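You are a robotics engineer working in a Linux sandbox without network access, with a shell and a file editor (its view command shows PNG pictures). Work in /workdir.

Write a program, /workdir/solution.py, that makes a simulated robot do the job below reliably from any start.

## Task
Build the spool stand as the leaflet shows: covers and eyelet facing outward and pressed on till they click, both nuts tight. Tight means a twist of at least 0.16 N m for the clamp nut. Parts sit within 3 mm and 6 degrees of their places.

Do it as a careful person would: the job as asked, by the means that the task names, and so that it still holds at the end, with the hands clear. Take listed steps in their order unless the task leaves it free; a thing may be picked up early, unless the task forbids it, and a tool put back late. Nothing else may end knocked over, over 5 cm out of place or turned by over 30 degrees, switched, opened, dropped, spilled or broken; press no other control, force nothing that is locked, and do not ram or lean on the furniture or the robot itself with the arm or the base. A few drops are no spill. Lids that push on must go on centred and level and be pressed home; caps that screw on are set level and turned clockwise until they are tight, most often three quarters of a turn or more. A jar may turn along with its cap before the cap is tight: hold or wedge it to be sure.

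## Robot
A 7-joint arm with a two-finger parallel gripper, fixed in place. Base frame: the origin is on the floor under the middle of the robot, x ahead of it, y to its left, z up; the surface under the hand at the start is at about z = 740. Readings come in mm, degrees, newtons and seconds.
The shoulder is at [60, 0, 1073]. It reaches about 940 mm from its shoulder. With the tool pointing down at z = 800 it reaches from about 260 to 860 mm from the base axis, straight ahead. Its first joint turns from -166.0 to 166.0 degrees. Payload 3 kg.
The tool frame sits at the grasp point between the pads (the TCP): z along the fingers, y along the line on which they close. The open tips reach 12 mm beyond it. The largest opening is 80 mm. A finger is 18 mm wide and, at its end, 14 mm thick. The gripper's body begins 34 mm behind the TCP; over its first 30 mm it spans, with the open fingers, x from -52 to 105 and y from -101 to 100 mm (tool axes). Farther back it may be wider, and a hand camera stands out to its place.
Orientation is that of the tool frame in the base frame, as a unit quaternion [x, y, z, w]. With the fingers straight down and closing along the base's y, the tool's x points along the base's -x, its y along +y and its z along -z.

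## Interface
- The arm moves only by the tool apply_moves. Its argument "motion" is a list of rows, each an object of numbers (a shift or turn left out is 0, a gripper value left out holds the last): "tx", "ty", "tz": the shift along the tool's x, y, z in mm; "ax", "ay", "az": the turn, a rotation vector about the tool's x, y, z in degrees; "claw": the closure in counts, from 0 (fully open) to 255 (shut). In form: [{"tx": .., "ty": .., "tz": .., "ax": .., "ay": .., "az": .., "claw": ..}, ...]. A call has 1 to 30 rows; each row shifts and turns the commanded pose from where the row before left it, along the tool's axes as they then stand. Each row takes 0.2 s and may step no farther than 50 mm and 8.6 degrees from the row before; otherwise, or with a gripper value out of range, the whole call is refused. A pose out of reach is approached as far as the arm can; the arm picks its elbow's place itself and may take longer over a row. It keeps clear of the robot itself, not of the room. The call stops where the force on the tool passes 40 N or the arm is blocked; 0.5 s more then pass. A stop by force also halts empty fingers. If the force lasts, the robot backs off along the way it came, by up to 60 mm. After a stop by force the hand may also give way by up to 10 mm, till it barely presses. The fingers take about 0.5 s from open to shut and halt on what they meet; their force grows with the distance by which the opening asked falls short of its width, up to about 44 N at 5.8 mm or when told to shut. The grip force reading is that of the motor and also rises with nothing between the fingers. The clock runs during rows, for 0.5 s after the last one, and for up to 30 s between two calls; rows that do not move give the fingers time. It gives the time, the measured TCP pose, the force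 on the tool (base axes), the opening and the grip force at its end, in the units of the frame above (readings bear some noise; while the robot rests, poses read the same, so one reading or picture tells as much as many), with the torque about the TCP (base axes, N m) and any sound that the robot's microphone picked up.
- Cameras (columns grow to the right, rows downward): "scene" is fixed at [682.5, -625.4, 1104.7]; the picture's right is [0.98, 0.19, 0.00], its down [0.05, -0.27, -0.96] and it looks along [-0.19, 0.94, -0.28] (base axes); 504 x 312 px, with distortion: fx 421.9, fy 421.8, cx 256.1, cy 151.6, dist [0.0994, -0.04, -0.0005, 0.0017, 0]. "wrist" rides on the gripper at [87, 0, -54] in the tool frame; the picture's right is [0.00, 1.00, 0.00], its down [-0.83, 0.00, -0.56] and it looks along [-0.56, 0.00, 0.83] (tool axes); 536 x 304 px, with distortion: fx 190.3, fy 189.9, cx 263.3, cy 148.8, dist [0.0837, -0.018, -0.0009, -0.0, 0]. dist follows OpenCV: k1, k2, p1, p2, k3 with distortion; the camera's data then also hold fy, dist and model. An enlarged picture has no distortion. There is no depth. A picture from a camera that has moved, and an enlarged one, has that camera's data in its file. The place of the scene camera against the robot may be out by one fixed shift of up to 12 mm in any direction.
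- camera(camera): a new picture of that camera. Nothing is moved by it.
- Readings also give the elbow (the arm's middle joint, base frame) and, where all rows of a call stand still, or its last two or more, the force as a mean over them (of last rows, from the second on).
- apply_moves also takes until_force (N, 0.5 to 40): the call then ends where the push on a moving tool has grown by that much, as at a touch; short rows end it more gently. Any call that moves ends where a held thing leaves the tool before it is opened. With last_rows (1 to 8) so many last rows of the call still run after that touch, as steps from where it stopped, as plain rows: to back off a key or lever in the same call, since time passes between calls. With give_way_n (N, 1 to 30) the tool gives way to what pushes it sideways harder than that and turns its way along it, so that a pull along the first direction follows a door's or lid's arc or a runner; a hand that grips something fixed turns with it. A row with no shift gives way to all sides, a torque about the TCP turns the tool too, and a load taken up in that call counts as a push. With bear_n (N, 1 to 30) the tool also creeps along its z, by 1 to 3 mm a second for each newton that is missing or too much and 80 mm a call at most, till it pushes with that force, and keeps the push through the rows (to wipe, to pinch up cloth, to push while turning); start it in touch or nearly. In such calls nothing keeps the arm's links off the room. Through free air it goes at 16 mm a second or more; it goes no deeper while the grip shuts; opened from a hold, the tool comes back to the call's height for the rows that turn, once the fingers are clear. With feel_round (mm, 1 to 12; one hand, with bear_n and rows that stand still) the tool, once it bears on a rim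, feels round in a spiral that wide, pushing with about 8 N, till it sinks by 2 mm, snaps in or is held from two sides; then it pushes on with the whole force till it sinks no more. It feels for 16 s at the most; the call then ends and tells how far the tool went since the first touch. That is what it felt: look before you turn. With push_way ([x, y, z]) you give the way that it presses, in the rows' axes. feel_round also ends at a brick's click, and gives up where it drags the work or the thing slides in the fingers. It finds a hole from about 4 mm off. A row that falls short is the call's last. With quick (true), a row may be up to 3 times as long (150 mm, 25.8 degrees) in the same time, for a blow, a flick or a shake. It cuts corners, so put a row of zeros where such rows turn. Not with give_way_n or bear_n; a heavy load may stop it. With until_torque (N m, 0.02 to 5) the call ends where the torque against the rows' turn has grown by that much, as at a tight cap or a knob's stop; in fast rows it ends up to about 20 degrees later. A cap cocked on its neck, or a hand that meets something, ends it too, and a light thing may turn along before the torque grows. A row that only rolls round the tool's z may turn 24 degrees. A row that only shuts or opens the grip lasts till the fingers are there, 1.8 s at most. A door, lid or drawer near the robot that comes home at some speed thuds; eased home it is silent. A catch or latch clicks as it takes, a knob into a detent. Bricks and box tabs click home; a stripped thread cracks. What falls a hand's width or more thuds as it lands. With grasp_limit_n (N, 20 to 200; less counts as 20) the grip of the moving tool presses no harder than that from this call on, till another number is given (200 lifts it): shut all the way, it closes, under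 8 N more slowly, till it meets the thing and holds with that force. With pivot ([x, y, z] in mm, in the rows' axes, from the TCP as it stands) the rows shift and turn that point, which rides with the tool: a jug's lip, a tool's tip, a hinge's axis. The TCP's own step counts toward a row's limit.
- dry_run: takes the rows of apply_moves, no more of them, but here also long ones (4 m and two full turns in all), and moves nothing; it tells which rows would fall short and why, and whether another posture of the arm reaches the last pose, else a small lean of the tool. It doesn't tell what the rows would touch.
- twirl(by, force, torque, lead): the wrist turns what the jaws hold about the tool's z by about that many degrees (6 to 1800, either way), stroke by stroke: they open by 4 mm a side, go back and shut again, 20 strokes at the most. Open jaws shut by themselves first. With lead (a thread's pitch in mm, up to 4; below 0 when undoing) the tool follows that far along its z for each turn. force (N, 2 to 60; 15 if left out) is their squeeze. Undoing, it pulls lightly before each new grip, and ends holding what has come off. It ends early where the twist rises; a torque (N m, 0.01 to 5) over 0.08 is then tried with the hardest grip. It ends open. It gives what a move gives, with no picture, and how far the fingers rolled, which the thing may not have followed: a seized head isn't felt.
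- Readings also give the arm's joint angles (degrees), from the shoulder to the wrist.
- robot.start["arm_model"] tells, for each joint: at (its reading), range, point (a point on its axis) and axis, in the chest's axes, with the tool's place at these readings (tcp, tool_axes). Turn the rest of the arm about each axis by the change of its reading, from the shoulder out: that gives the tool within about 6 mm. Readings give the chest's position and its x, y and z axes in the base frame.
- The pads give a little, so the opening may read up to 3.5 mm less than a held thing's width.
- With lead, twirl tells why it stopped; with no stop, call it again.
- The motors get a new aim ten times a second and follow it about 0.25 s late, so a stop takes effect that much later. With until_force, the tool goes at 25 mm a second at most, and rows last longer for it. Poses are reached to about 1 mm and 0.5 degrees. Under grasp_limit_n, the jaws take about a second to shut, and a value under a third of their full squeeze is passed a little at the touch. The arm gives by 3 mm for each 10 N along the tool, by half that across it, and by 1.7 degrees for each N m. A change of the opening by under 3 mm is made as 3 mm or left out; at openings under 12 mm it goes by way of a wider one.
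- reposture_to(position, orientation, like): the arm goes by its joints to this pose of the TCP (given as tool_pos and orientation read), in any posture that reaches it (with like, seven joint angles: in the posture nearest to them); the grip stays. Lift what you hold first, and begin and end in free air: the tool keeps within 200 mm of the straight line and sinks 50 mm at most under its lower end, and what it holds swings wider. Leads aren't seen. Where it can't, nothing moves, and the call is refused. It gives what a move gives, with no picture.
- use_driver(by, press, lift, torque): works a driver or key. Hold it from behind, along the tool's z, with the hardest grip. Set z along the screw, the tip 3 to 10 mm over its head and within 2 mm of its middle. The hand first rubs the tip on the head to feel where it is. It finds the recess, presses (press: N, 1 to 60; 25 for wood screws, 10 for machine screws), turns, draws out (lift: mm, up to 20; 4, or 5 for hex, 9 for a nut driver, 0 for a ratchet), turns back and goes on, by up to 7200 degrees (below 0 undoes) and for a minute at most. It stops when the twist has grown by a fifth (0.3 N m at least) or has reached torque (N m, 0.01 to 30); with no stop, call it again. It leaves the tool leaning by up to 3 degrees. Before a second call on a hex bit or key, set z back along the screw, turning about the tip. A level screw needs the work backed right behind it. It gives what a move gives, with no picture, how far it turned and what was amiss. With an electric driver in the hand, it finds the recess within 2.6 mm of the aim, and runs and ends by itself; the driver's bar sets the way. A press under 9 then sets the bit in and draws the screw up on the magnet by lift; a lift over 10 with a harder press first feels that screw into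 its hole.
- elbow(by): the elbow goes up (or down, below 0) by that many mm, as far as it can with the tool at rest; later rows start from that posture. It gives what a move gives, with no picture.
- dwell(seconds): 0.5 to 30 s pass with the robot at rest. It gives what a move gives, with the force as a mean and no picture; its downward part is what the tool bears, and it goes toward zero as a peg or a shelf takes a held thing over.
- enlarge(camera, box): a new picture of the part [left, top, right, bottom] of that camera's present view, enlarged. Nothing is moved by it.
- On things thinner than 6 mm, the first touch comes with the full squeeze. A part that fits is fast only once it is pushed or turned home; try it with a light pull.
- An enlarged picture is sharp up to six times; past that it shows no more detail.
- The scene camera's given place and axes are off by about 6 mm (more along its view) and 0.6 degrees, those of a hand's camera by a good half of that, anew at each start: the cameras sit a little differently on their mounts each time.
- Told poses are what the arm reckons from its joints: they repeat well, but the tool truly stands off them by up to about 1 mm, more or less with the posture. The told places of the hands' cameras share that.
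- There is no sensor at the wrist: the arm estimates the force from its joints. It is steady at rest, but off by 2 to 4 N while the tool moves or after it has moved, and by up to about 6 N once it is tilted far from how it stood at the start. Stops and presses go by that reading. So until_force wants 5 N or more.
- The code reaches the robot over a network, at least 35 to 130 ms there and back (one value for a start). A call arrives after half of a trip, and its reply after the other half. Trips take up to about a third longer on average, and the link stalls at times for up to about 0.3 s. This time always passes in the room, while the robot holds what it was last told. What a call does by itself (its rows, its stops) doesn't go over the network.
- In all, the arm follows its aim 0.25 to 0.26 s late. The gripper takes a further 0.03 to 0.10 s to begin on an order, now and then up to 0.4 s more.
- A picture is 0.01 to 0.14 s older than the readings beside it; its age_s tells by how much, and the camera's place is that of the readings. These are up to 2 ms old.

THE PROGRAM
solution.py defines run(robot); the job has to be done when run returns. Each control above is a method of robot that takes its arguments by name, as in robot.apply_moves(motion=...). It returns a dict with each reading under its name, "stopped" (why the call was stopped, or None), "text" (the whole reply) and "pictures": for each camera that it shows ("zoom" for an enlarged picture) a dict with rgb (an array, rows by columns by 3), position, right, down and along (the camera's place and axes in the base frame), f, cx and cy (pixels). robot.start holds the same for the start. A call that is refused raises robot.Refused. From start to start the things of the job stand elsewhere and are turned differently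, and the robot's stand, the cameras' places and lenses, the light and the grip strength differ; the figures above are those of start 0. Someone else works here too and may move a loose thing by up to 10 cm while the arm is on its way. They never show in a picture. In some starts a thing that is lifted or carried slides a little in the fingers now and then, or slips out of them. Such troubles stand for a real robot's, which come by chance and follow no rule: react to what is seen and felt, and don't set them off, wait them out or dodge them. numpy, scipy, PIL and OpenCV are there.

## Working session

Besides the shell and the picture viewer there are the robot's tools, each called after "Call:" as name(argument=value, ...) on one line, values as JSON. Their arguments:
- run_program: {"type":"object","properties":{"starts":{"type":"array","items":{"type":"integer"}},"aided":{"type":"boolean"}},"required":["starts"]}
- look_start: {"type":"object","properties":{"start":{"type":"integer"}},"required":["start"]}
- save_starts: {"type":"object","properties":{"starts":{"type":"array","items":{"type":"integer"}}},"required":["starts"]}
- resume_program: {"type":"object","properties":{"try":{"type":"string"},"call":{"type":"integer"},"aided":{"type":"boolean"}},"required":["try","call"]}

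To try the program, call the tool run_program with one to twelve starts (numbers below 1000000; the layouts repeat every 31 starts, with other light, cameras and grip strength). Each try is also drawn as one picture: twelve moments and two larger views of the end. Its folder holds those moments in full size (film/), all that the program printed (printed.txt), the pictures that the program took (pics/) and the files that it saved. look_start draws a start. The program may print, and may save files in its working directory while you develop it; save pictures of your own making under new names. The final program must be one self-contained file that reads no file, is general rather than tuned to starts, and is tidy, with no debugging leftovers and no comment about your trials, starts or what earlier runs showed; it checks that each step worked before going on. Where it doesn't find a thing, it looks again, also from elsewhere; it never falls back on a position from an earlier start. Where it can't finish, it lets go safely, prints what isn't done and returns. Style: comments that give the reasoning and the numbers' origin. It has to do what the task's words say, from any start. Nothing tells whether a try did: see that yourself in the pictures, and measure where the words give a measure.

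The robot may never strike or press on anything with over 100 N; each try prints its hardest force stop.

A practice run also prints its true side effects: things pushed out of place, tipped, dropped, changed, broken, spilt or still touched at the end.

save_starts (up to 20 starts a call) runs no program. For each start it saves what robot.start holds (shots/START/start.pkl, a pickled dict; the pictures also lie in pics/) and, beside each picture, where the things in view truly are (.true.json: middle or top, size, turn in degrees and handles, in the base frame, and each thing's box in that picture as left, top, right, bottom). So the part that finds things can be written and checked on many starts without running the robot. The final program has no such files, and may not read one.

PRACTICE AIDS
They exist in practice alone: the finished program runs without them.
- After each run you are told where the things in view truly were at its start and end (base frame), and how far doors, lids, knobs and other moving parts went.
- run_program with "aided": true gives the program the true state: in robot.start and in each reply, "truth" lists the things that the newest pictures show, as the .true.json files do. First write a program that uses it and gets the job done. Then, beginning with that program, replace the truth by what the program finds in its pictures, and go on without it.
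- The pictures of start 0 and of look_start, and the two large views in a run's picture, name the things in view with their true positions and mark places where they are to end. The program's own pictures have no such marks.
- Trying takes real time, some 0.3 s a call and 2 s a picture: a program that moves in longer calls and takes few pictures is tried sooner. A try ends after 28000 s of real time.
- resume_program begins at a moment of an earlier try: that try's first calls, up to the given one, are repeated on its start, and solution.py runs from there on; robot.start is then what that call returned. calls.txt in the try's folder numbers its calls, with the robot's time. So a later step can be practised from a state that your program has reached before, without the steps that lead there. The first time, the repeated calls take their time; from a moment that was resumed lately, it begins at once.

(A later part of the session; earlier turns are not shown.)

```bash
cd /workdir/dev; cat h_cell.py; cat k_run.py; cat mk.py; cat z_dev.py
```

```text
from e_find import *  # build:drop
from g_plan import *  # build:drop


# ---------------------------------------------------------------- the table, as far as it is known

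class Part:
    """A part and its last known pose. seat: its pose on the base, once it is built in."""

    def __init__(self, kind, T, views=()):
        self.kind, self.shape, self.pose, self.views = kind, kind.shape, T, list(views)
        self.seat, self.shunned = None, []
        self.perch = T    # while it is held: where it was taken from, or is about to be set down

    @property
    def middle(self):
        return apply(self.pose, self.shape.middle)


class Cell:
    """Knows where things are, looks at them with the hand's camera, and gets about among them."""

    def __init__(self, robot):
        self.robot, self.arm = robot, Arm(robot)
        picture = robot.start["pictures"]["wrist"]
        self.lens = picture["f"], np.array([picture["cx"], picture["cy"]]), picture["dist"]
        self.frame = np.array(picture["rgb"].shape[1::-1], float)
        self.camera = inverse(self.arm.pose) @ View(picture).told
        self.mount, self.grey = np.eye(4), None
        self.boards, self.base, self.leaflet, self.parts = [], None, None, []
        self.fixed, self.rests = Heights(), Heights()
        self.held = self.grasp = None
        self.surveyed = self.bumped = False
        self.last_seen = {}    # by kind, where a part was before it went missing
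        self.phantoms = []    # places where a part seemed to be, but wasn't found from close by

    # ---- pictures

    def picture(self, middle, half_width):
        half = self.frame / self.frame[0] * np.clip(half_width, self.frame[0] / 12, self.frame[0] / 2)
        middle = np.clip(middle, half, self.frame - half)
        corners = np.clip(np.r_[middle - half, middle + half], 0, np.tile(self.frame, 2))
        reply = self.robot.enlarge(camera="wrist", box=corners.tolist())
        view = View(reply["pictures"]["zoom"], self.mount)
        view.add_screen(fingers(round(self.arm.opening)), self.arm.pose, 1.2 if self.parts else 4)
        return view

    def close_up(self, points, border=6):
        """An enlarged picture that takes in the points and some mm round them."""
        f, centre, (k1, k2, *_) = self.lens
        local = apply(inverse(self.arm.pose @ self.camera @ self.mount), points)
        depth = np.maximum(local[:, 2:], 20)
        rays = np.clip(local[:, :2] / depth, -1.4, 1.4)
        square = (rays ** 2).sum(1, keepdims=True)
        pixels = np.clip(centre + f * rays * (1 + k1 * square + k2 * square ** 2), 0, self.frame)
        half = np.ptp(pixels, axis=0) / 2 + border * f / depth.mean()
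        return self.picture((pixels.min(0) + pixels.max(0)) / 2,
                            (half * self.frame[0] / self.frame).max())

    def overview(self, tiles=True):
        """The whole picture, and the part of it above the fingers at twice the size."""
        views = [self.picture(self.frame / 2, self.frame[0] / 2)]
        spots = box((0.34, 0.66), (0.25, 0.53), (0,))[:, :2] if tiles else []
        return views + [self.picture(self.frame * spot, self.frame[0] / 4) for spot in spots]

    def look_down_on(self, point, height):
        """Puts the camera over the point, the fingers out of the way on its far side, if it can.

        Nothing is known of what stands round the table, so the hand stays over the work.
        """
        outside = self.from_work(point)
        point = point - outside * max(0, 1 - 230 / max(np.linalg.norm(outside), 1))
        azimuth, heights = heading(point - self.arm.reach.shoulder), self.heights().widened(8)
        for back, side in itertools.product(range(0, 300, 40), (0, 40, -40)):
            R = upright(azimuth + side) @ turn(Y, 14)
            T = pose(R, np.r_[point[:2], TABLE + height] - (back - 20) * turn(Z, azimuth) @ X)
            if self.arm.reach.strain(T)[0] < 0.7 and self.room([T], heights) > 15 and self.way_to(T):
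                self.travel(T, None if self.held else 80)
                return True
        return False

    # ---- room

    def heights(self, without=None):
        heights = Heights(self.fixed.z)
        if self.base is not None:
            heights.add(BASE, self.base)
        for part in self.parts:
            if part not in (without, self.held):
                heights.add(part.shape, part.pose)
        return heights

    def from_work(self, point):
        """The level step to a point from the nearest middle of a board or of the base."""
        return min(((point - T[:3, 3]) * (1, 1, 0) for T in self.boards + [self.base]), key=np.linalg.norm)

    def on_stand(self, part):
        """Whether a loose part lies over the middle of the base, where it is in the way."""
        return (abs(apply(inverse(self.base) @ part.pose, part.shape.hull)[:, :2]) < (70, 75)).all(1).any()

    def screens(self, subject=None):
        """The things that may hide a part or the base."""
        things = [(p.shape, p.pose, 0.7) for p in self.parts if p is not subject]
        if subject is None:
            return [t for t in things if np.linalg.norm(t[1][:3, 3] - self.base[:3, 3]) < 250]
        things = [t for t in things if np.linalg.norm(t[1][:3, 3] - subject.middle) < 160]
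        # The guide's socket is as black as a nut, and one would seem to fit in its hollow.
        return things + [(BASE, self.base, 0.3)] + [(SOCKET_BLOCK, self.base, 0)] * (subject.shape is NUT)

    def is_hidden(self, part):
        """Whether other things hide most of a part from the hand's camera."""
        eye, points = (self.arm.pose @ self.camera)[:3, 3], apply(part.pose, part.shape.points)
        return np.any([shape.hides(apply(inverse(T), eye), apply(inverse(T), points), grow)
                       for shape, T, grow in self.screens(part)], axis=0).mean() > 0.6

    def room(self, tools, heights):
        points = [HAND_POINTS, fingers(round(self.arm.opening)).points]
        if self.held:
            points.append(apply(inverse(self.grasp.tool), self.held.shape.points))
        return heights.gaps(np.array(tools), np.vstack(points)).min()

    def way_to(self, goal):
        """The lowest way that is free, so that a part that slips can't fall far; None if none is.

        The table ends just before the boards, so a held part is kept over them if it can be.
        """
        arm, heights, free = self.arm, self.heights().widened(5), []
        ways = itertools.product((0, 15, 30, 50, 80, 120, 170, 240), (0, 30, 60, 130, 220))
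        for rise, bow in sorted(ways, key=lambda w: w[0] + 0.3 * w[1]):
            low = min(arm.place[2], goal[2, 3]) + rise
            start, end = (shifted(T, max(0, low - T[2, 3]) * Z) for T in (arm.pose, goal))
            path = [start] + arm.sweep(start, end, bow)
            spare = arm.reach.posture(np.array(path))[0]
            if (self.room(path, heights) > 10 and spare.max() < max(410, spare[0] + 1)
                    and spare.min() > min(5, spare[0] - 1)):
                # A stop takes effect 0.25 s late, so the way down ends at a pace that can't hit hard.
                drop = end[2, 3] - goal[2, 3]
                free.append(path + [shifted(goal, up * Z) for up in (24, 16, 8, 0) if up < drop + 1])
                if not self.held or self.overhang(path) < max(0, self.overhang([start, end])) + 3:
                    return free[-1]
        LOG('  overhang', [round(self.overhang(p)) for p in free]) if free else 0  # build:dev
        return min(free, key=self.overhang, default=None)

    def overhang(self, tools):
        """How far the TCP gets outside the outline round both boards."""
        corners = np.vstack([apply(T, BOARD.hull) for T in self.boards])
        rim = ConvexHull(corners[:, :2]).equations
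        return (np.array(tools)[:, :2, 3] @ rim[:, :2].T + rim[:, 2]).max()

    def travel(self, goal, opening=None):
        arm = self.arm
        if opening is not None and abs(opening - arm.opening) > 1:
            arm.jaws(opening)
        if abs(arm.joints[2]) > 80:
            self.raise_elbow()
        self.go(goal)
        if np.linalg.norm(arm.place - goal[:3, 3]) > 6:
            self.raise_elbow()
            raise Setback("the arm fell short")

    def go(self, goal):
        if not (path := self.way_to(goal)):
            raise Setback("no free way")
        self.move(path, still=1)

    def raise_elbow(self):
        """Ways are planned with the elbow up and the third joint near 0, but the arm may let it stray.

        The tool swings about while the posture changes, so that is done well above the leaflet.
        """
        azimuth = heading(self.arm.place - self.arm.reach.shoulder)
        T = pose(upright(azimuth), turn(Z, azimuth) @ (540, 0, TABLE + 350))
        LOG('  raise elbow', self.arm.joints)  # build:dev
        self.go(T)
        if self.arm.place[2] > TABLE + 320:
            self.arm.read(self.robot.reposture_to(
                position=T[:3, 3].tolist(), orientation=Rotation.from_matrix(T[:3, :3]).as_quat().tolist(),
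                like=[float(azimuth), 10, 0, 100, 0, 70, 0]))
            self.carry()

    def move(self, poses, **options):
        done = self.arm.follow(poses, **options)
        self.carry()
        if not done:
            self.bumped = "force" in self.arm.reply["stopped"]
            raise Setback(self.arm.reply["stopped"])

    def carry(self):
        if self.held:
            self.held.pose = self.arm.pose @ inverse(self.grasp.tool)

    # ---- the first look round

    def survey(self):
        """Finds the boards, the base, the leaflet and the parts, and how the camera sits."""
        self.mount, self.parts = np.eye(4), []
        views = self.find_furniture()
        self.find_mount(views)
        self.fixed = Heights()
        for board in self.boards:
            self.fixed.add(BOARD, board)
        self.mark_leaflet(views)
        self.mark_clutter(views, "cloth")
        places = [T[:3, 3] + out * level(T[:3, 3]) for out in (0, 110, -110) for T in self.boards]
        close = []
        for i, place in enumerate(places + [self.base[:3, 3]]):
            fresh = self.glance(place, 230, views)
            views, close = fresh[:1] + views, close + fresh
            if i > 0 and len(self.parts) == sum(k.count for k in KINDS):
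                break
        for view, part in itertools.product(close, self.parts):
            if not part.kind.rest:
                view.add_screen(part.shape, part.pose, 3)
        for board in self.boards:
            self.mark_clutter(close, "wood", board)
        self.surveyed = True

    def find_furniture(self):
        """Swings round at the start's height till the boards and the base between them are seen."""
        scene = View(self.robot.start["pictures"]["scene"])
        wood = np.argwhere(colour_mask(scene, "wood", table_colour([scene])))[:, ::-1]
        wood = scene.on_plane(wood, TABLE)
        wood = wood[np.linalg.norm(wood[:, :2], axis=1) < 1000]
        ahead = heading(wood.mean(0) if len(wood) else self.arm.place)
        views = []
        for aside in (-25, 5, 35, 65, -55):
            azimuth = ahead + aside
            self.travel(pose(upright(azimuth) @ turn(Y, 14), turn(Z, azimuth) @ (570, 0, TABLE + 295)))
            views += self.overview(tiles=False)
            if len(views) >= 3:
                self.grey = table_colour(views)
                self.boards = find_boards(views, self.grey)
                if len(self.boards) == 2:
                    base, quality = find_base(views, np.mean(self.boards, axis=0)[:3, 3])
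                    LOG('base', ahead, base[:3, 3].round(), round(quality, 2))  # build:dev
                    if quality > 0.3:
                        self.base = base
                        self.mark_leaflet(views)
                        return views
        raise Setback("the boards and the base weren't found")

    def mark_leaflet(self, views):
        middle = np.mean(self.boards, axis=0)[:3, 3]
        out = level(np.cross(Z, self.boards[0][:3, 3] - self.boards[1][:3, 3]))
        out *= np.sign(out @ middle)
        self.leaflet = find_leaflet(views, middle + 190 * out, heading(out) - 90)
        LOG('leaflet', self.leaflet[:3, 3].round())  # build:dev
        # Its sheet has a thickness, and its foot a lip.
        for forward in (0, 4):
            self.fixed.add(LEAFLET, self.leaflet @ pose(p=-forward * Y))

    def find_mount(self, views):
        """Turns the wrist over the base: what seems to swing round shows how the camera sits."""
        toward = level(self.base[:3, 3] - self.arm.reach.shoulder)
        close = []
        for spin in (-100, -20, 60, 140, 175):
            T = pose(upright(heading(toward) + spin), self.base[:3, 3] + 125 * Z)
            T = shifted(T, -55 * toward)
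            if self.arm.reach.strain(T)[0] < 1 and self.room([T], self.heights().widened(10)) > 10:
                self.travel(T, 80)
                close.append(self.close_up(apply(self.base, BASE.hull), 10))
        if len(close) < 3:
            raise Setback("no room to look round the base")
        mount, base = rough_mount(close, self.base)
        for view in views:
            view.pose = view.told @ mount
        things = [[BASE, base]] + [[BOARD, fit(BOARD, T, views, LEVEL, (8, 5, 3))[0]] for T in self.boards]
        mount = calibrate(close + views, things, mount)
        LOG('mount', mount[:3, 3].round(2), rotation_vector(mount[:3, :3]).round(2), 'base', things[0][1][:3, 3].round(1), round(heading(things[0][1][:, 0]), 1), [round(match(BASE, things[0][1], [v]), 2) for v in close])  # build:dev
        if np.median([match(BASE, things[0][1], [view]) for view in close]) < 0.5:
            raise Setback("the pictures of the base don't agree")
        self.mount, (base, *self.boards) = mount, (T for _, T in things)
        self.base = base_way_round(base, close)

    def mark_clutter(self, views, colour, board=None):
        """Raises the map under cloth, or where a board shows no wood: there it has rests."""
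        points = box(np.arange(-200, 1300, 2), np.arange(-800, 1200, 2), (TABLE + BOARD_THICK,))
        if board is not None:
            points = apply(board, grid((122, 142), 1.4)) + BOARD_THICK * Z
        seen, coloured = np.zeros((2, len(points)))
        for view in views:
            pixels = view.project(points).round().astype(int)
            inside = view.inside(pixels)
            at = pixels[inside, 1], pixels[inside, 0]
            seen[inside] += view.open[at]
            coloured[inside] += colour_mask(view, colour, self.grey)[at]
        marks = Heights(np.zeros_like(self.fixed.z))
        marks.z[marks.cells(points[(seen > 0) & ((coloured > 0.5 * seen) == (board is None))])] = 1
        marks.z = cv2.morphologyEx(marks.z, cv2.MORPH_OPEN, np.ones((3, 3) if board is not None else (7, 7)))
        if board is None:
            self.fixed.z = np.maximum(self.fixed.z, marks.widened(5).z * (TABLE + 100))
        else:
            self.rests.z = np.maximum(self.rests.z, marks.z * (TABLE + BOARD_THICK + FIXTURE))
< truncated lines 294-316 >
...e 0.47}.get(kind.name, 0.47)
            if merit > asked - doubt:
                found.append((merit, Part(kind, T, [near])))
        for _, part in sorted(found, key=lambda f: -f[0]):
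            if self.missing(kind) and all(np.linalg.norm(part.middle - p.middle) > 10 for p in self.parts):
                self.parts.append(part)

    def seeds(self, kind, fresh):
        """The places where an unknown part of a kind may be, each with any guesses at its pose."""
        alike = [(p.shape, p.pose) for p in self.parts if p.kind is kind and self.surveyed]
        patches = blobs([view.without(alike) for view in fresh], kind.name, self.grey, TABLE + 16,
                        *kind.patch_sides())
        if self.surveyed and kind.name == "bearing":
            # One that has fallen may stand on its edge, and then shows no blue from above.
            patches += [(place, view) for place, view in
                        blobs(fresh[1:], "steel", self.grey, TABLE + 16, (5, 28), (15, 36))
                        if self.rests.at(place) == TABLE]
        known = [(p.shape, p.pose, 4) for p in self.parts] + [(LEAFLET, self.leaflet, 8)]
        if kind.name == "nut" and not self.surveyed:
            known.append((BASE, self.base, 6))
        seeds = []
        for place, view in patches:
            if not (any(np.linalg.norm(place - other) < 6 + 0.4 * kind.shape.radius for other, _ in seeds)
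                    or any(shape.hides(apply(inverse(T), view.eye), apply(inverse(T), [place]), grow)[0]
                           for shape, T, grow in known)):
                seeds.append((place, []))
        if self.surveyed and kind.name == "cover":
            view = fresh[0].without(alike + [(LEAFLET, self.leaflet)])
            if guesses := guess_standing(kind, view, self.grey):
                seeds.append((apply(guesses[0], COVER.middle), guesses))
        return [seed for seed in seeds if np.linalg.norm(self.from_work(seed[0])) < 340]

    def examine(self, kind, place, earlier, guesses=()):
        """Enlarges a place. Returns the likeliest pose of such a part there, its merit, and the picture."""
        near = self.close_up(circle(place, kind.shape.radius, 12), 10)
        others = [v for v in seeing(earlier, place, 0) if np.linalg.norm(v.eye - near.eye) > 80]
        screens = self.screens(Part(kind, pose(p=place)))
        # Rails and covers have one outline, so those that are built in would draw the guess to them.
        built = [(p.shape, p.pose) for p in self.parts if p.seat is not None and p.shape in (RAIL, COVER)]
        guesses = [*guesses, *guess_resting(kind, place, near.without(built), self.ground)]
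        return *recognise(kind, guesses, near, others[:3], self.grey, self.ground, screens), near

    # ---- looking again

    def locate(self, part, span=5):
        """Corrects a loose part's pose from where the hand is; False if it isn't within span."""
        view = self.close_up(apply(part.pose, part.shape.hull), span + 3)
        kind, screens = part.kind, self.screens(part)

        def judged(T):
            T, quality = bed(kind, right_way_round(kind, T, view, screens), view, self.ground, screens)
            share = colour_share(kind, T, view, self.grey) if kind.name in COLOURS else 1
            return T, quality * (0.45 + 0.55 * share) * plausible(kind.shape, T, view, screens, 0)

        T, quality = fit_resting(kind, part.pose, [view], screens, span, 0.3 if span <= 5 else 1.5)
        if part.views and span <= 5:
            both = fit_resting(kind, T, [view] + part.views, screens, 1.5, 0.3)[0]
            # The newest picture has the last word, since the arm's errors change with its posture.
            both, agreed = fit(part.shape, both, [view], (1, 1, 0.1, 0.05, 0.05, 1), (0.7, 0.5), screens)
            if agreed > quality - 0.06:
                T = both
        T, quality = judged(T)
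        # It may have toppled. A nut looks so much alike either way up that less doubt is enough.
        below, margin = (0.85, 0.05) if part.shape is NUT else (0.62, 0.15)
        if quality < below:
            guesses = guess_resting(kind, apply(T, part.shape.middle), view, self.ground)
            other = recognise(kind, guesses, view, [], self.grey, self.ground, screens)[0]
            if other is not None:
                LOG('  toppled?', round(quality, 2), round(judged(other)[1], 2), other[2, :3].round(2))  # build:dev
                T, quality = max((T, quality), judged(other), key=lambda f: f[1] + margin * (f[0] is T))
        KEEP('locate', view, kind=part.kind.name, T=part.pose, found=T, tool=self.arm.pose, opening=self.arm.opening, grey=self.grey)  # build:dev
        SHOW('locate', view, [(part.shape, T)], screens)  # build:dev
        LOG('  locate', part.kind.name, span, round(quality, 2), (apply(T, part.shape.middle) - part.middle).round(1), apply(T, part.shape.middle).round(1), T[2, :3].round(2))  # build:dev
        if quality < (0.42 if span <= 5 else 0.55):
            return False
        part.pose, part.views = kind.twins(T)[0], [view] + part.views[-1:] * (span <= 5)
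        return True

    def forget(self, part):
        """Strikes off a part that isn't where it was taken to be; the search for it starts there."""
        self.parts.remove(part)
        self.last_seen[part.kind] = part.middle
        if part is self.held:
            self.held = self.grasp = None

    def place_base(self, T):
        self.base = T
        for part in self.parts:
            if part.seat is not None:
                part.pose = T @ part.seat

    def locate_base(self, around):
        """Corrects the base's pose from where the hand is, and returns the picture."""
        view = self.close_up(circle(around, 70, 8), 0)
        flat = pose(turn(Z, heading(self.base[:, 0])), (*self.base[:2, 3], TABLE))
        start = scan(BASE, [flat], grid(6, 0.75), [view], 0.75)[0]
        T, quality = best_fit(BASE, [flat, start], [view], (2, 2, 0.3, 0.1, 0.1, 1.5),
                              (2, 1.5, 1, 0.7, 0.5), self.screens())
        LOG('  base', round(quality, 2), (T[:3, 3] - self.base[:3, 3]).round(2), rotation_vector(T[:3, :3] @ self.base[:3, :3].T).round(2), round(T[2, 3], 2))  # build:dev
        if quality < 0.35:
            SHOW('nobase', view, [(BASE, T)], self.screens())  # build:dev
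            self.find_base_again()
            raise Setback("the base wasn't where it had been")
        self.place_base(T)
        return view

    def find_base_again(self):
        self.move([shifted(self.arm.pose, 40 * Z)])
        self.look_down_on(self.base[:3, 3], 230)
        views = self.overview(tiles=False)
        T, quality = find_base(views, self.base[:3, 3])
        LOG('  base again', round(quality, 2), T[:3, 3].round(), heading(T[:, 0]))  # build:dev
        if quality > 0.33:
            self.place_base(T if T[:3, 0] @ self.base[:3, 0] > 0 else T @ pose(turn(Z, 180)))

    def glance(self, place, height=190, earlier=(), doubt=0.0):
        """Looks down on a place and brings the list of parts up to date. Returns the pictures."""
        if not self.look_down_on(place, height):
            return []
        fresh = self.overview()
        for part in list(self.parts):
            if part.seat is None and part is not self.held and self.is_gone(part, fresh):
                LOG('  gone', part.kind.name)  # build:dev
                self.forget(part)
        for kind in KINDS:
            self.find_parts(kind, fresh, earlier, doubt)
        return fresh

    def search(self, kind):
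        """Looks over the table, first where one was last seen, till all parts of a kind are known.

        A part that is still missing after a round is accepted on a poorer likeness.
        """
        point = self.last_seen.get(kind, self.base[:3, 3])
        middles = sorted((T[:3, 3] for T in self.boards + [self.base]),
                         key=lambda p: np.linalg.norm(p - point))
        around = [point + far * turn(Z, a) @ level(point)
                  for far, count in ((90, 3), (240, 6)) for a in range(0, 360, 360 // count)]
        ends = [p + out * level(p) for p in middles for out in (120, -120)]
        earlier = []
        for doubt, place in ([(0, p) for p in [point] + around[:3] + middles + around[3:]]
                             + [(0.13, p) for p in [point] + ends]):
            earlier += self.glance(place, 190, earlier, doubt)[:1]
            if place is around[2] and kind.shape.radius > 50:
                self.search_stand(kind)
            if not self.missing(kind):
                break
        else:
            self.phantoms = []
        self.last_seen.pop(kind, None)

    def search_stand(self, kind):
        """Looks from three sides for a long part that has fallen across the stand."""
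        middle, screens = self.base[:3, 3], self.screens()
        for aside in (0, 70, -70):
            if self.missing(kind) and self.look_down_on(middle + aside * self.base[:3, 0], 190):
                view = self.close_up(circle(middle, 110, 12), 0)
                T, merit = find_heaped(kind.shape, view, self.base, screens + [(BASE, self.base, 0.3)])
                LOG(' heaped', kind.name, round(merit, 2), None if T is None else (apply(T, kind.shape.middle).round(1), T[2, :3].round(2)))  # build:dev
                SHOW('heaped', view, [(kind.shape, T)] if T is not None else [])  # build:dev
                if merit > 0.62:
                    self.parts.append(Part(kind, T, [view]))

    def missing(self, kind):
        return kind.count - sum(p.kind is kind for p in self.parts)

    def is_gone(self, part, views):
        """Whether one of the pictures gives a clear sight of the part's place, and it is empty."""
        for view in seeing(views, part.middle, 0):
            edges = view.visible_edges(part.shape, part.pose, self.screens(part))[0]
            if (view.inside(view.project(apply(part.pose, part.shape.hull))).all()
                    and len(edges) > 0.3 * len(part.shape.points)
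                    and view.scale(part.middle) * part.shape.radius > 12):
                return (colour_share(part.kind, part.pose, view, self.grey) < 0.3
                        and match(part.shape, part.pose, [view], self.screens(part)) < 0.6)
        return False
from j_job import *  # build:drop


def run(robot):
    builder = Builder(robot)
    try:
        builder.build()
    except Exception as trouble:
        print(f"Giving up: {trouble}")
    builder.withdraw()
    left = [seat.kind.name for seat in builder.seats if not seat.done]
    print("Not built in: " + ", ".join(left) if left else "The spool stand is built.")
# mk.py LAST [run k]
import sys,base64,pickle,zlib,subprocess
last=int(sys.argv[1]); st=''
if len(sys.argv)>2:
    b=open(f'/workdir/runs/{sys.argv[2]}/state_{sys.argv[3]}.bin','rb').read(); st=base64.b64encode(b).decode()
    print('resume at call',pickle.loads(zlib.decompress(b))['call'])
open('/workdir/dev/cfg.py','w').write(f'LAST={last}\nSTATE={st!r}\n')
subprocess.run(['python3','/workdir/dev/build.py','cfg.py','x0.py','e5.py'])
import pickle, time, base64, zlib
import numpy as np
np.set_printoptions(suppress=True, linewidth=200)
_LOG = []
_T = [0, time.time(), 0]
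def LOG(*a):
    s = ' '.join(str(x) for x in a).replace('array', '').replace('np.float64', '')
    s = ' '.join(s.split()).replace('([', '[').replace('])', ']').replace('[ ', '[').replace(' ]', ']').replace(' ,', ',').replace('-0.,', '0,').replace('-0. ', '0 ').replace('-0.]', '0]').replace('.,', ',').replace('. ', ' ').replace('.]', ']').replace(',', '')
    try:
        with open('log.txt', 'a') as f: f.write(f'{_T[0]:.0f} #{_T[2]} {s}\n')
    except OSError: pass
def NOTE(r):
    _T[0] = r['t']
    with open('joints.txt', 'a') as f: f.write(f"{_T[2]} {r['tool_pos']} {r['joint angles']} {r['elbow']}\n")
    extra = {k: v for k, v in r.items() if k not in ('stopped', 'text', 't', 'tool_pos', 'orientation', 'ft_force', 'wrist_torque', 'opening', 'grasp_force', 'joint angles', 'elbow', 'chest position', 'chest axes', 'arm_model', 'pictures', 'truth', 'mean force', "joints allow a turn about the tool's z of")}
    extra = {k: v for k, v in extra.items() if not k.startswith('stopped') and 'its own' not in k and 'so far' not in k}
    st = r['stopped']
    if st and 'by as much as was asked' in st: st = None
    if st or extra: LOG('   !', st, extra or '', r['ft_force'])
class Counting:
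    def __init__(s, robot): s.r = robot; s.start = robot.start; s.Refused = robot.Refused
    def __getattr__(s, n):
        f = getattr(s.r, n)
        def call(**k):
            _T[2] += 1
            if time.time() - _T[1] > globals().get('CAP', 9000): raise Enough
            r = f(**k)
            if n == 'enlarge' and r.get('truth'):
                L = [(t['name'].split()[-1], *(int(x) for x in t['centre']), int(t['yaw']), t['tilt']) for t in r['truth'] if 'yaw' in t and 'tilt' in t and 'centre' in t]
                with open('truth.txt', 'a') as o: o.write(f'{_T[2]} {L}\n')
            return r
        return call

def SHOW(tag, view, things, screens=()):
    import cv2
    im = (255 * (view.rgb / 255.) ** .6).astype(np.uint8)
    im = cv2.resize(im, None, fx=1.5, fy=1.5, interpolation=cv2.INTER_CUBIC)
    for k, (S, T) in enumerate(things):
        for p in view.visible_edges(S, T, screens)[1]:
            cv2.circle(im, tuple(np.round((p + .5) * 1.5 - .5).astype(int)), 1, [(255, 0, 0), (0, 255, 255), (255, 255, 0)][k % 3], -1)
    cv2.imwrite(f'ov{_T[2]:04d}_{tag}.jpg', im[..., ::-1])
def KEEP(tag, view, **k):
    pic = dict(rgb=view.rgb, f=view.f, cx=view.centre[0], cy=view.centre[1], position=view.told[:3, 3], right=view.told[:3, 0], down=view.told[:3, 1], along=view.told[:3, 2])
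    import cv2
    pic['rgb'] = cv2.imencode('.png', view.rgb)[1]
    with open('keep.pkl', 'ab') as f: pickle.dump(dict(tag=tag, call=_T[2], pic=pic, mount=np.linalg.inv(view.told) @ view.pose, **k), f)

def TRACE(*a):
    try:
        with open('trace.txt', 'a') as f: f.write(f'{_T[0]:.0f} #{_T[2]} ' + ' '.join(str(x) for x in a) + '\n')
    except OSError: pass
class Enough(Exception): pass
_START = [None]
def MARK(c, seat):
    k = c.seats.index(seat)
    if not c.held and not c.way_out:
        c.arm.send([{'tz': 0}])
        idx = {id(p): i for i, p in enumerate(c.parts)}
        S = dict(start=_START[0], mount=c.mount, grey=c.grey, boards=c.boards, base=c.base, leaflet=c.leaflet, parts=[(p.kind.name, p.pose, p.seat) for p in c.parts],
                 seats=[(idx.get(id(s.part)), s.done) for s in c.seats], last_seen={k.name: v for k, v in c.last_seen.items()}, fixed=c.fixed.z.astype(np.float16), rests=c.rests.z.astype(np.float16), camera=c.camera, lens=c.lens, frame=c.frame, call=_T[2])
        open(f'state_{_T[2]}.bin', 'wb').write(zlib.compress(pickle.dumps(S)))
    LOG('STEP', k, seat.kind.name, round(time.time() - _T[1]))
    if k >= LAST: raise Enough
```

```bash
cd /workdir/dev; cat i_hand.py; sed -n 288,320p h_cell.py
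```

```text
from h_cell import *  # build:drop


# ---------------------------------------------------------------- picking up and setting down

GIVE = 0.4    # mm by which the arm gives for each newton, measured by pressing on a board


class Hand(Cell):
    """Takes parts, carries them and sets them down, and gets out again when that goes wrong."""

    def __init__(self, robot):
        super().__init__(robot)
        self.way_out = []    # the places that lead out of the tight place the fingers are in
        self.push = 0

    def planner(self, part=None):
        return Planner(self.arm.reach, self.heights(part), self.rests, self.boards)

    # ---- careful moves

    def approach(self, goal, way, legs):
        """Comes to goal along way, halting at these distances before it.

        Joints that keep turning one way lag evenly, so each leg makes up for the one before.
        """
        self.way_out.insert(0, self.arm.place)
        for left in legs:
            self.move([shifted(goal, -left * way)], step=4, until_force=9)

    def creep(self, goal, way, limit, step=1.2, slack=np.inf):
        """Goes along way to goal, or till the push reaches limit. Returns how far is left.

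        The force is only read at rest, since it is off by up to 4 N while the arm moves.
        A push from the side shifts the aim, so that a part in a bore isn't strained. A part
        that bears on a rim with more than slack to go is rubbed round in widening circles.
        """
        arm, aim = self.arm, goal[:3, 3].copy()
        arm.nudge(0.5 * way, still=3)
        zero, push, radii = arm.force, 0, [0.7, 1.0, 1.3, 1.7, 2.2]
        for _ in range(50):
            left = (aim - arm.place) @ way
            miss = aim - arm.place - left * way
            if left > slack and push > 2.8 and radii:
                LOG('   wiggle', round(left, 1), round(push, 1))  # build:dev
                self.rub(way, radii.pop(0), max(0, push - 3.5) * 0.25)
            elif left < 0.3 or push > limit:
                break
            else:
                arm.nudge(min(step, left + 0.3) * way + 0.3 * miss, still=3)
            self.check_hold()
            push = (zero - arm.force) @ way
            aside = arm.force - zero + push * way
            if np.linalg.norm(aside) > 1.8:
                aim += 0.07 * aside
            TRACE('   .', round((aim - arm.place) @ way, 1), miss.round(1), round(push, 1), aside.round(1))  # build:dev
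        self.carry()
        self.push = push
        return (aim - arm.place) @ way

    def rub(self, way, radius, back=0.0):
        arm = self.arm
        ring = circle((0, 0, 0), radius, 10) @ axes(x=np.cross(way, arm.pose[:3, 1]), z=way).T
        arm.follow([shifted(arm.pose, p - back * way) for p in [0 * way, *ring, ring[0], 0 * way]],
                   still=3)

    def ease(self, way):
        """Takes off all but 1 N of the push. Across the tool the arm gives half as much."""
        if self.push > 1.5:
            give = GIVE * (0.5 + 0.5 * abs(way @ self.arm.pose[:3, 2]))
            self.arm.nudge(-way * (self.push - 1) * give, still=1)
        self.carry()

    def get_out(self):
        """Goes back the way it came, giving up a leg on which something holds it."""
        for place in self.way_out:
            self.arm.nudge(place - self.arm.place, step=5, until_force=12)
        self.way_out = []
        self.carry()

    # ---- holding

    def check_hold(self):
        if self.held and not self.grasp.fits(self.arm.opening):
            raise Setback(f"the {self.held.kind.name} has slipped")

    def pick(self, part, T, grasp):
        """Takes a part as it lies at T, unless a last look shows that it needs a new plan."""
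        arm = self.arm
        self.travel(stand_off(T @ grasp.tool), min(80, grasp.opening + 14))
        # One that has fallen behind something is taken where it was seen from above.
        if not (self.locate(part) or self.is_hidden(part) or self.locate(part, 22)):
            self.phantoms += [part.middle] * bool(part.views)
            return self.forget(part)
        part.pose = min(part.kind.twins(part.pose), key=lambda P: swing(P, T))
        if np.linalg.norm(part.middle - apply(T, part.shape.middle)) > 5 or swing(part.pose, T) > 12:
            return
        if part.kind.round and abs(T[2, 2]) > 0.7:
            spin = signed_angle(part.pose[:3, 0], T[:3, 0], part.pose[:3, 2])
            part.pose = part.pose @ pose(turn(Z, spin))
        if np.isinf(self.planner(part).cost(part.pose[None], grasp, slack=1.5, risk=0)[0]):
            return
        tool = part.pose @ grasp.tool
        part.views, part.perch = [], part.pose
        part.shunned.append(grasp)
        self.move([shifted(tool, 8 * Z - 18 * tool[:3, 2])], step=8, opening=grasp.opening)
        self.approach(tool, tool[:3, 2], (19, 15, 11, 5, 0))
        if np.linalg.norm(arm.place - tool[:3, 3]) > 1.3:
            self.move([tool], step=4, until_force=9)
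        if np.linalg.norm(arm.place - tool[:3, 3]) > 1.8:
            raise Setback(f"the fingers met something at the {part.kind.name}")
        slip = inverse(tool) @ arm.pose
        arm.jaws(0)
        LOG('  grip', round(arm.opening - grasp.width, 1), arm.reply['grasp_force'], slip[:3, 3].round(2), rotation_vector(slip[:3, :3]).round(1), arm.force, arm.joints)  # build:dev
        if not grasp.known and arm.opening > 3:
            grasp.width = arm.opening + 1
        if not grasp.fits(arm.opening):
            arm.jaws(max(grasp.opening, arm.opening + 5))
            # After two misses the part is looked for anew, and a likeness here counts for less.
            if len(part.shunned) > 1:
                self.phantoms.append(part.middle)
                self.forget(part)
            raise Setback(f"the fingers missed the {part.kind.name}")
        # The pads set the part square and midway between them; the rest of the error stays.
        slip = pose(turn(Y, rotation_vector(slip[:3, :3])[1]), slip[:3, 3] * (1, 0, 1))
        self.held, self.grasp = part, grasp.slid(grasp.tool @ slip)
        self.way_out = []
        part.shunned.pop()
        self.move([shifted(arm.pose, 10 * Z)], step=4)
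        self.move([shifted(arm.pose, 20 * Z)], still=1)
        self.check_hold()

    def inspect(self):
        """Finds how the held part really lies in the fingers."""
        self.check_hold()
        part, tool = self.held, self.arm.pose
        view = self.close_up(apply(part.pose, part.shape.hull), 7)
        view.screens += [s for s in self.screens(part) if s[0] is not BASE and s[1][2, 3] < tool[2, 3]
                         and np.linalg.norm(s[1][:3, 3] - tool[:3, 3]) < 90]
        KEEP('inspect', view, kind=part.kind.name, T=part.pose, tool=tool, opening=self.arm.opening)  # build:dev
        T, quality = in_fingers(part.shape, part.pose, tool, view)
        SHOW('inspect', view, [(part.shape, T)])  # build:dev
        if quality < 0.3:
            self.grasp.known = False
            raise Setback(f"can't make out the {part.kind.name} in the hand")
        self.grasp = self.grasp.slid(inverse(right_way_round(part.kind, T, view)) @ tool)
        self.carry()

    def let_go(self):
        """Opens just enough, waits for a round part to stop rocking, and draws the fingers back."""
        arm, opening = self.arm, self.grasp.opening
        self.carry()
        self.held = self.grasp = None
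        arm.send([{"claw": arm.counts(opening)}] + [{"tz": 0}] * 5, grasp_limit_n=200)
        back = arm.place - 20 * arm.pose[:3, 2]
        self.way_out = [back, back + 25 * Z]
        self.get_out()

    def put_down(self, target):
        part = self.held
        self.travel(shifted(target @ self.grasp.tool, 28 * Z))
        part.perch = target
        self.inspect()
        if np.isinf(self.planner(part).cost(target[None], self.grasp, slack=1.5)[0]):
            LOG('  spot no longer suits')  # build:dev
            return
        tool = target @ self.grasp.tool
        self.approach(tool, -Z, (8, 2.5))
        self.creep(shifted(tool, -4 * Z), -Z, 2, 0.9)
        self.ease(-Z)
        LOG('  put', (part.pose[:3, 3] - target[:3, 3]).round(2), rotation_vector(part.pose[:3, :3] @ target[:3, :3].T).round(1), self.arm.joints)  # build:dev
        self.let_go()
        part.pose = shifted(target, (part.pose[:3, 3] - target[:3, 3]) * (1, 1, 0))

    def put_away(self):
        """Lowers the held part onto a board by feel, however it lies in the fingers."""
        part, meant = self.held, self.grasp.slid(self.grasp.intended)
        tool = self.planner(part).any_spot(part.kind, meant, part.pose) @ meant.tool
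        # A part that has swung round between the pads hangs lower by up to half its length.
        self.travel(shifted(tool, (15 + part.shape.radius) * Z))
        self.grasp.width = self.arm.opening + 1
        self.creep(shifted(tool, -1 * Z), -Z, 2, 1 + part.shape.radius / 50)
        self.ease(-Z)
        self.let_go()
        self.forget(part)

    def fetch(self, kind, goals):
        """Ends holding a part of the kind in a way that lets it be built in at one of the goals."""
        if self.held and not (self.held.kind is kind and self.grasp.known):
            self.put_away()
        part = self.held
        for _ in range(12):
            if part not in self.parts:
                if kind in self.last_seen or not self.loose(kind):
                    self.search(kind)
                if not self.loose(kind):
                    raise Setback(f"no {kind.name} in sight")
                # First one that is in the way or hasn't been seen since it fell, else the nearest.
                part = min(self.loose(kind), key=lambda p: (
                    len(p.shunned) - 3 * self.on_stand(p), bool(p.views),
                    np.linalg.norm(p.middle - goals[0][:3, 3])))
            try:
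                T, grasp, onward = self.planner(part).plan(kind, part.pose, goals, part.shunned, self.grasp)
            except Setback:
                # The part may lie otherwise than it seemed to.
                if self.held:
                    self.grasp.known = False
                else:
                    self.forget(part)
                raise
            LOG(' plan', kind.name, 'w', grasp.width, 'tcp', grasp.tool[:3, 3].round(1), 'z', grasp.tool[:3, 2].round(2), 'cam', (T @ grasp.tool)[2, 0].round(2), 'to', None if onward is None else (onward[:3, 3].round(), onward[2, :3].round()))  # build:dev
            if not self.held:
                self.pick(part, T, grasp)
            if self.held and onward is None:
                return part
            if self.held and self.grasp.known:
                self.put_down(onward)
            elif self.held:
                self.put_away()
        raise Setback(f"no good hold on the {kind.name}")

    def loose(self, kind):
        return [p for p in self.parts if p.kind is kind and p.seat is None]

    def recover(self):
        """After a setback: notes a part that has left the fingers, and gets them clear.

        If the hand was stopped by something, that may have been moved, so it looks there.
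        """
        bumped, place = self.bumped, self.arm.place
        if self.held and self.arm.opening < 2:
            self.carry()
            part, self.held, self.grasp = self.held, None, None
            # One that was lost just over its perch most likely lies there; the next pick looks.
            if np.linalg.norm(part.middle - apply(part.perch, part.shape.middle)) < 45:
                part.pose = part.perch
            else:
                self.forget(part)
        elif self.held and not self.grasp.fits(self.arm.opening):
            self.grasp.known = False
        elif not self.held and self.arm.opening > 2 and self.arm.reply["grasp_force"] > 5:
            self.arm.jaws(self.arm.opening + 7)
        self.get_out()
        self.bumped = False
        if bumped and self.parts:
            self.glance(place)
        marks.z[marks.cells(points[(seen > 0) & ((coloured > 0.5 * seen) == (board is None))])] = 1
        marks.z = cv2.morphologyEx(marks.z, cv2.MORPH_OPEN, np.ones((3, 3) if board is not None else (7, 7)))
        if board is None:
            self.fixed.z = np.maximum(self.fixed.z, marks.widened(5).z * (TABLE + 100))
        else:
            self.rests.z = np.maximum(self.rests.z, marks.z * (TABLE + BOARD_THICK + FIXTURE))

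    def ground(self, points):
        """The height of the table, board or base plate under the points; near an edge, the lower."""
        z = np.full(len(points), TABLE)
        plates = [(self.base, (82, 97), PLATE)] + [(T, (127, 147), BOARD_THICK) for T in self.boards]
        for T, half, top in plates:
            z[(abs(apply(inverse(T), points)[:, :2]) < half).all(1)] = TABLE + top
        return z

    def find_parts(self, kind, fresh, earlier=(), doubt=0.0):
        """Adds the parts of a kind that the fresh pictures show and that aren't known yet."""
        found = []
        for place, guesses in self.seeds(kind, fresh) if self.missing(kind) else ():
            T, merit, near = self.examine(kind, place, earlier, guesses)
            # The patch may be only a piece of the part, which then runs out of the picture.
            if merit > 0.28 and not near.inside(near.project(apply(T, kind.shape.hull))).all():
                again = self.examine(kind, apply(T, kind.shape.middle), earlier)
                T, merit, near = max((T, merit, near), again, key=lambda f: f[1])
            LOG(' seed', kind.name, len(guesses), place[:2].round(), round(merit, 2), None if T is None else (apply(T, kind.shape.middle).round(1), T[2, :3].round(2)))  # build:dev
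            merit -= 0.15 * sum(np.linalg.norm((place - other)[:2]) < 20 for other in self.phantoms)
            # Black and white are no sure signs, so more is asked of nuts and covers. The straight
            # edges of a bar that has fallen onto the stand fit fairly well at any height.
            asked = {"nut": 0.7, "cover": 0.55, "bar": 0.66 if self.surveyed else 0.47}.get(kind.name, 0.47)
            if merit > asked - doubt:
                found.append((merit, Part(kind, T, [near])))
        for _, part in sorted(found, key=lambda f: -f[0]):
            if self.missing(kind) and all(np.linalg.norm(part.middle - p.middle) > 10 for p in self.parts):
```

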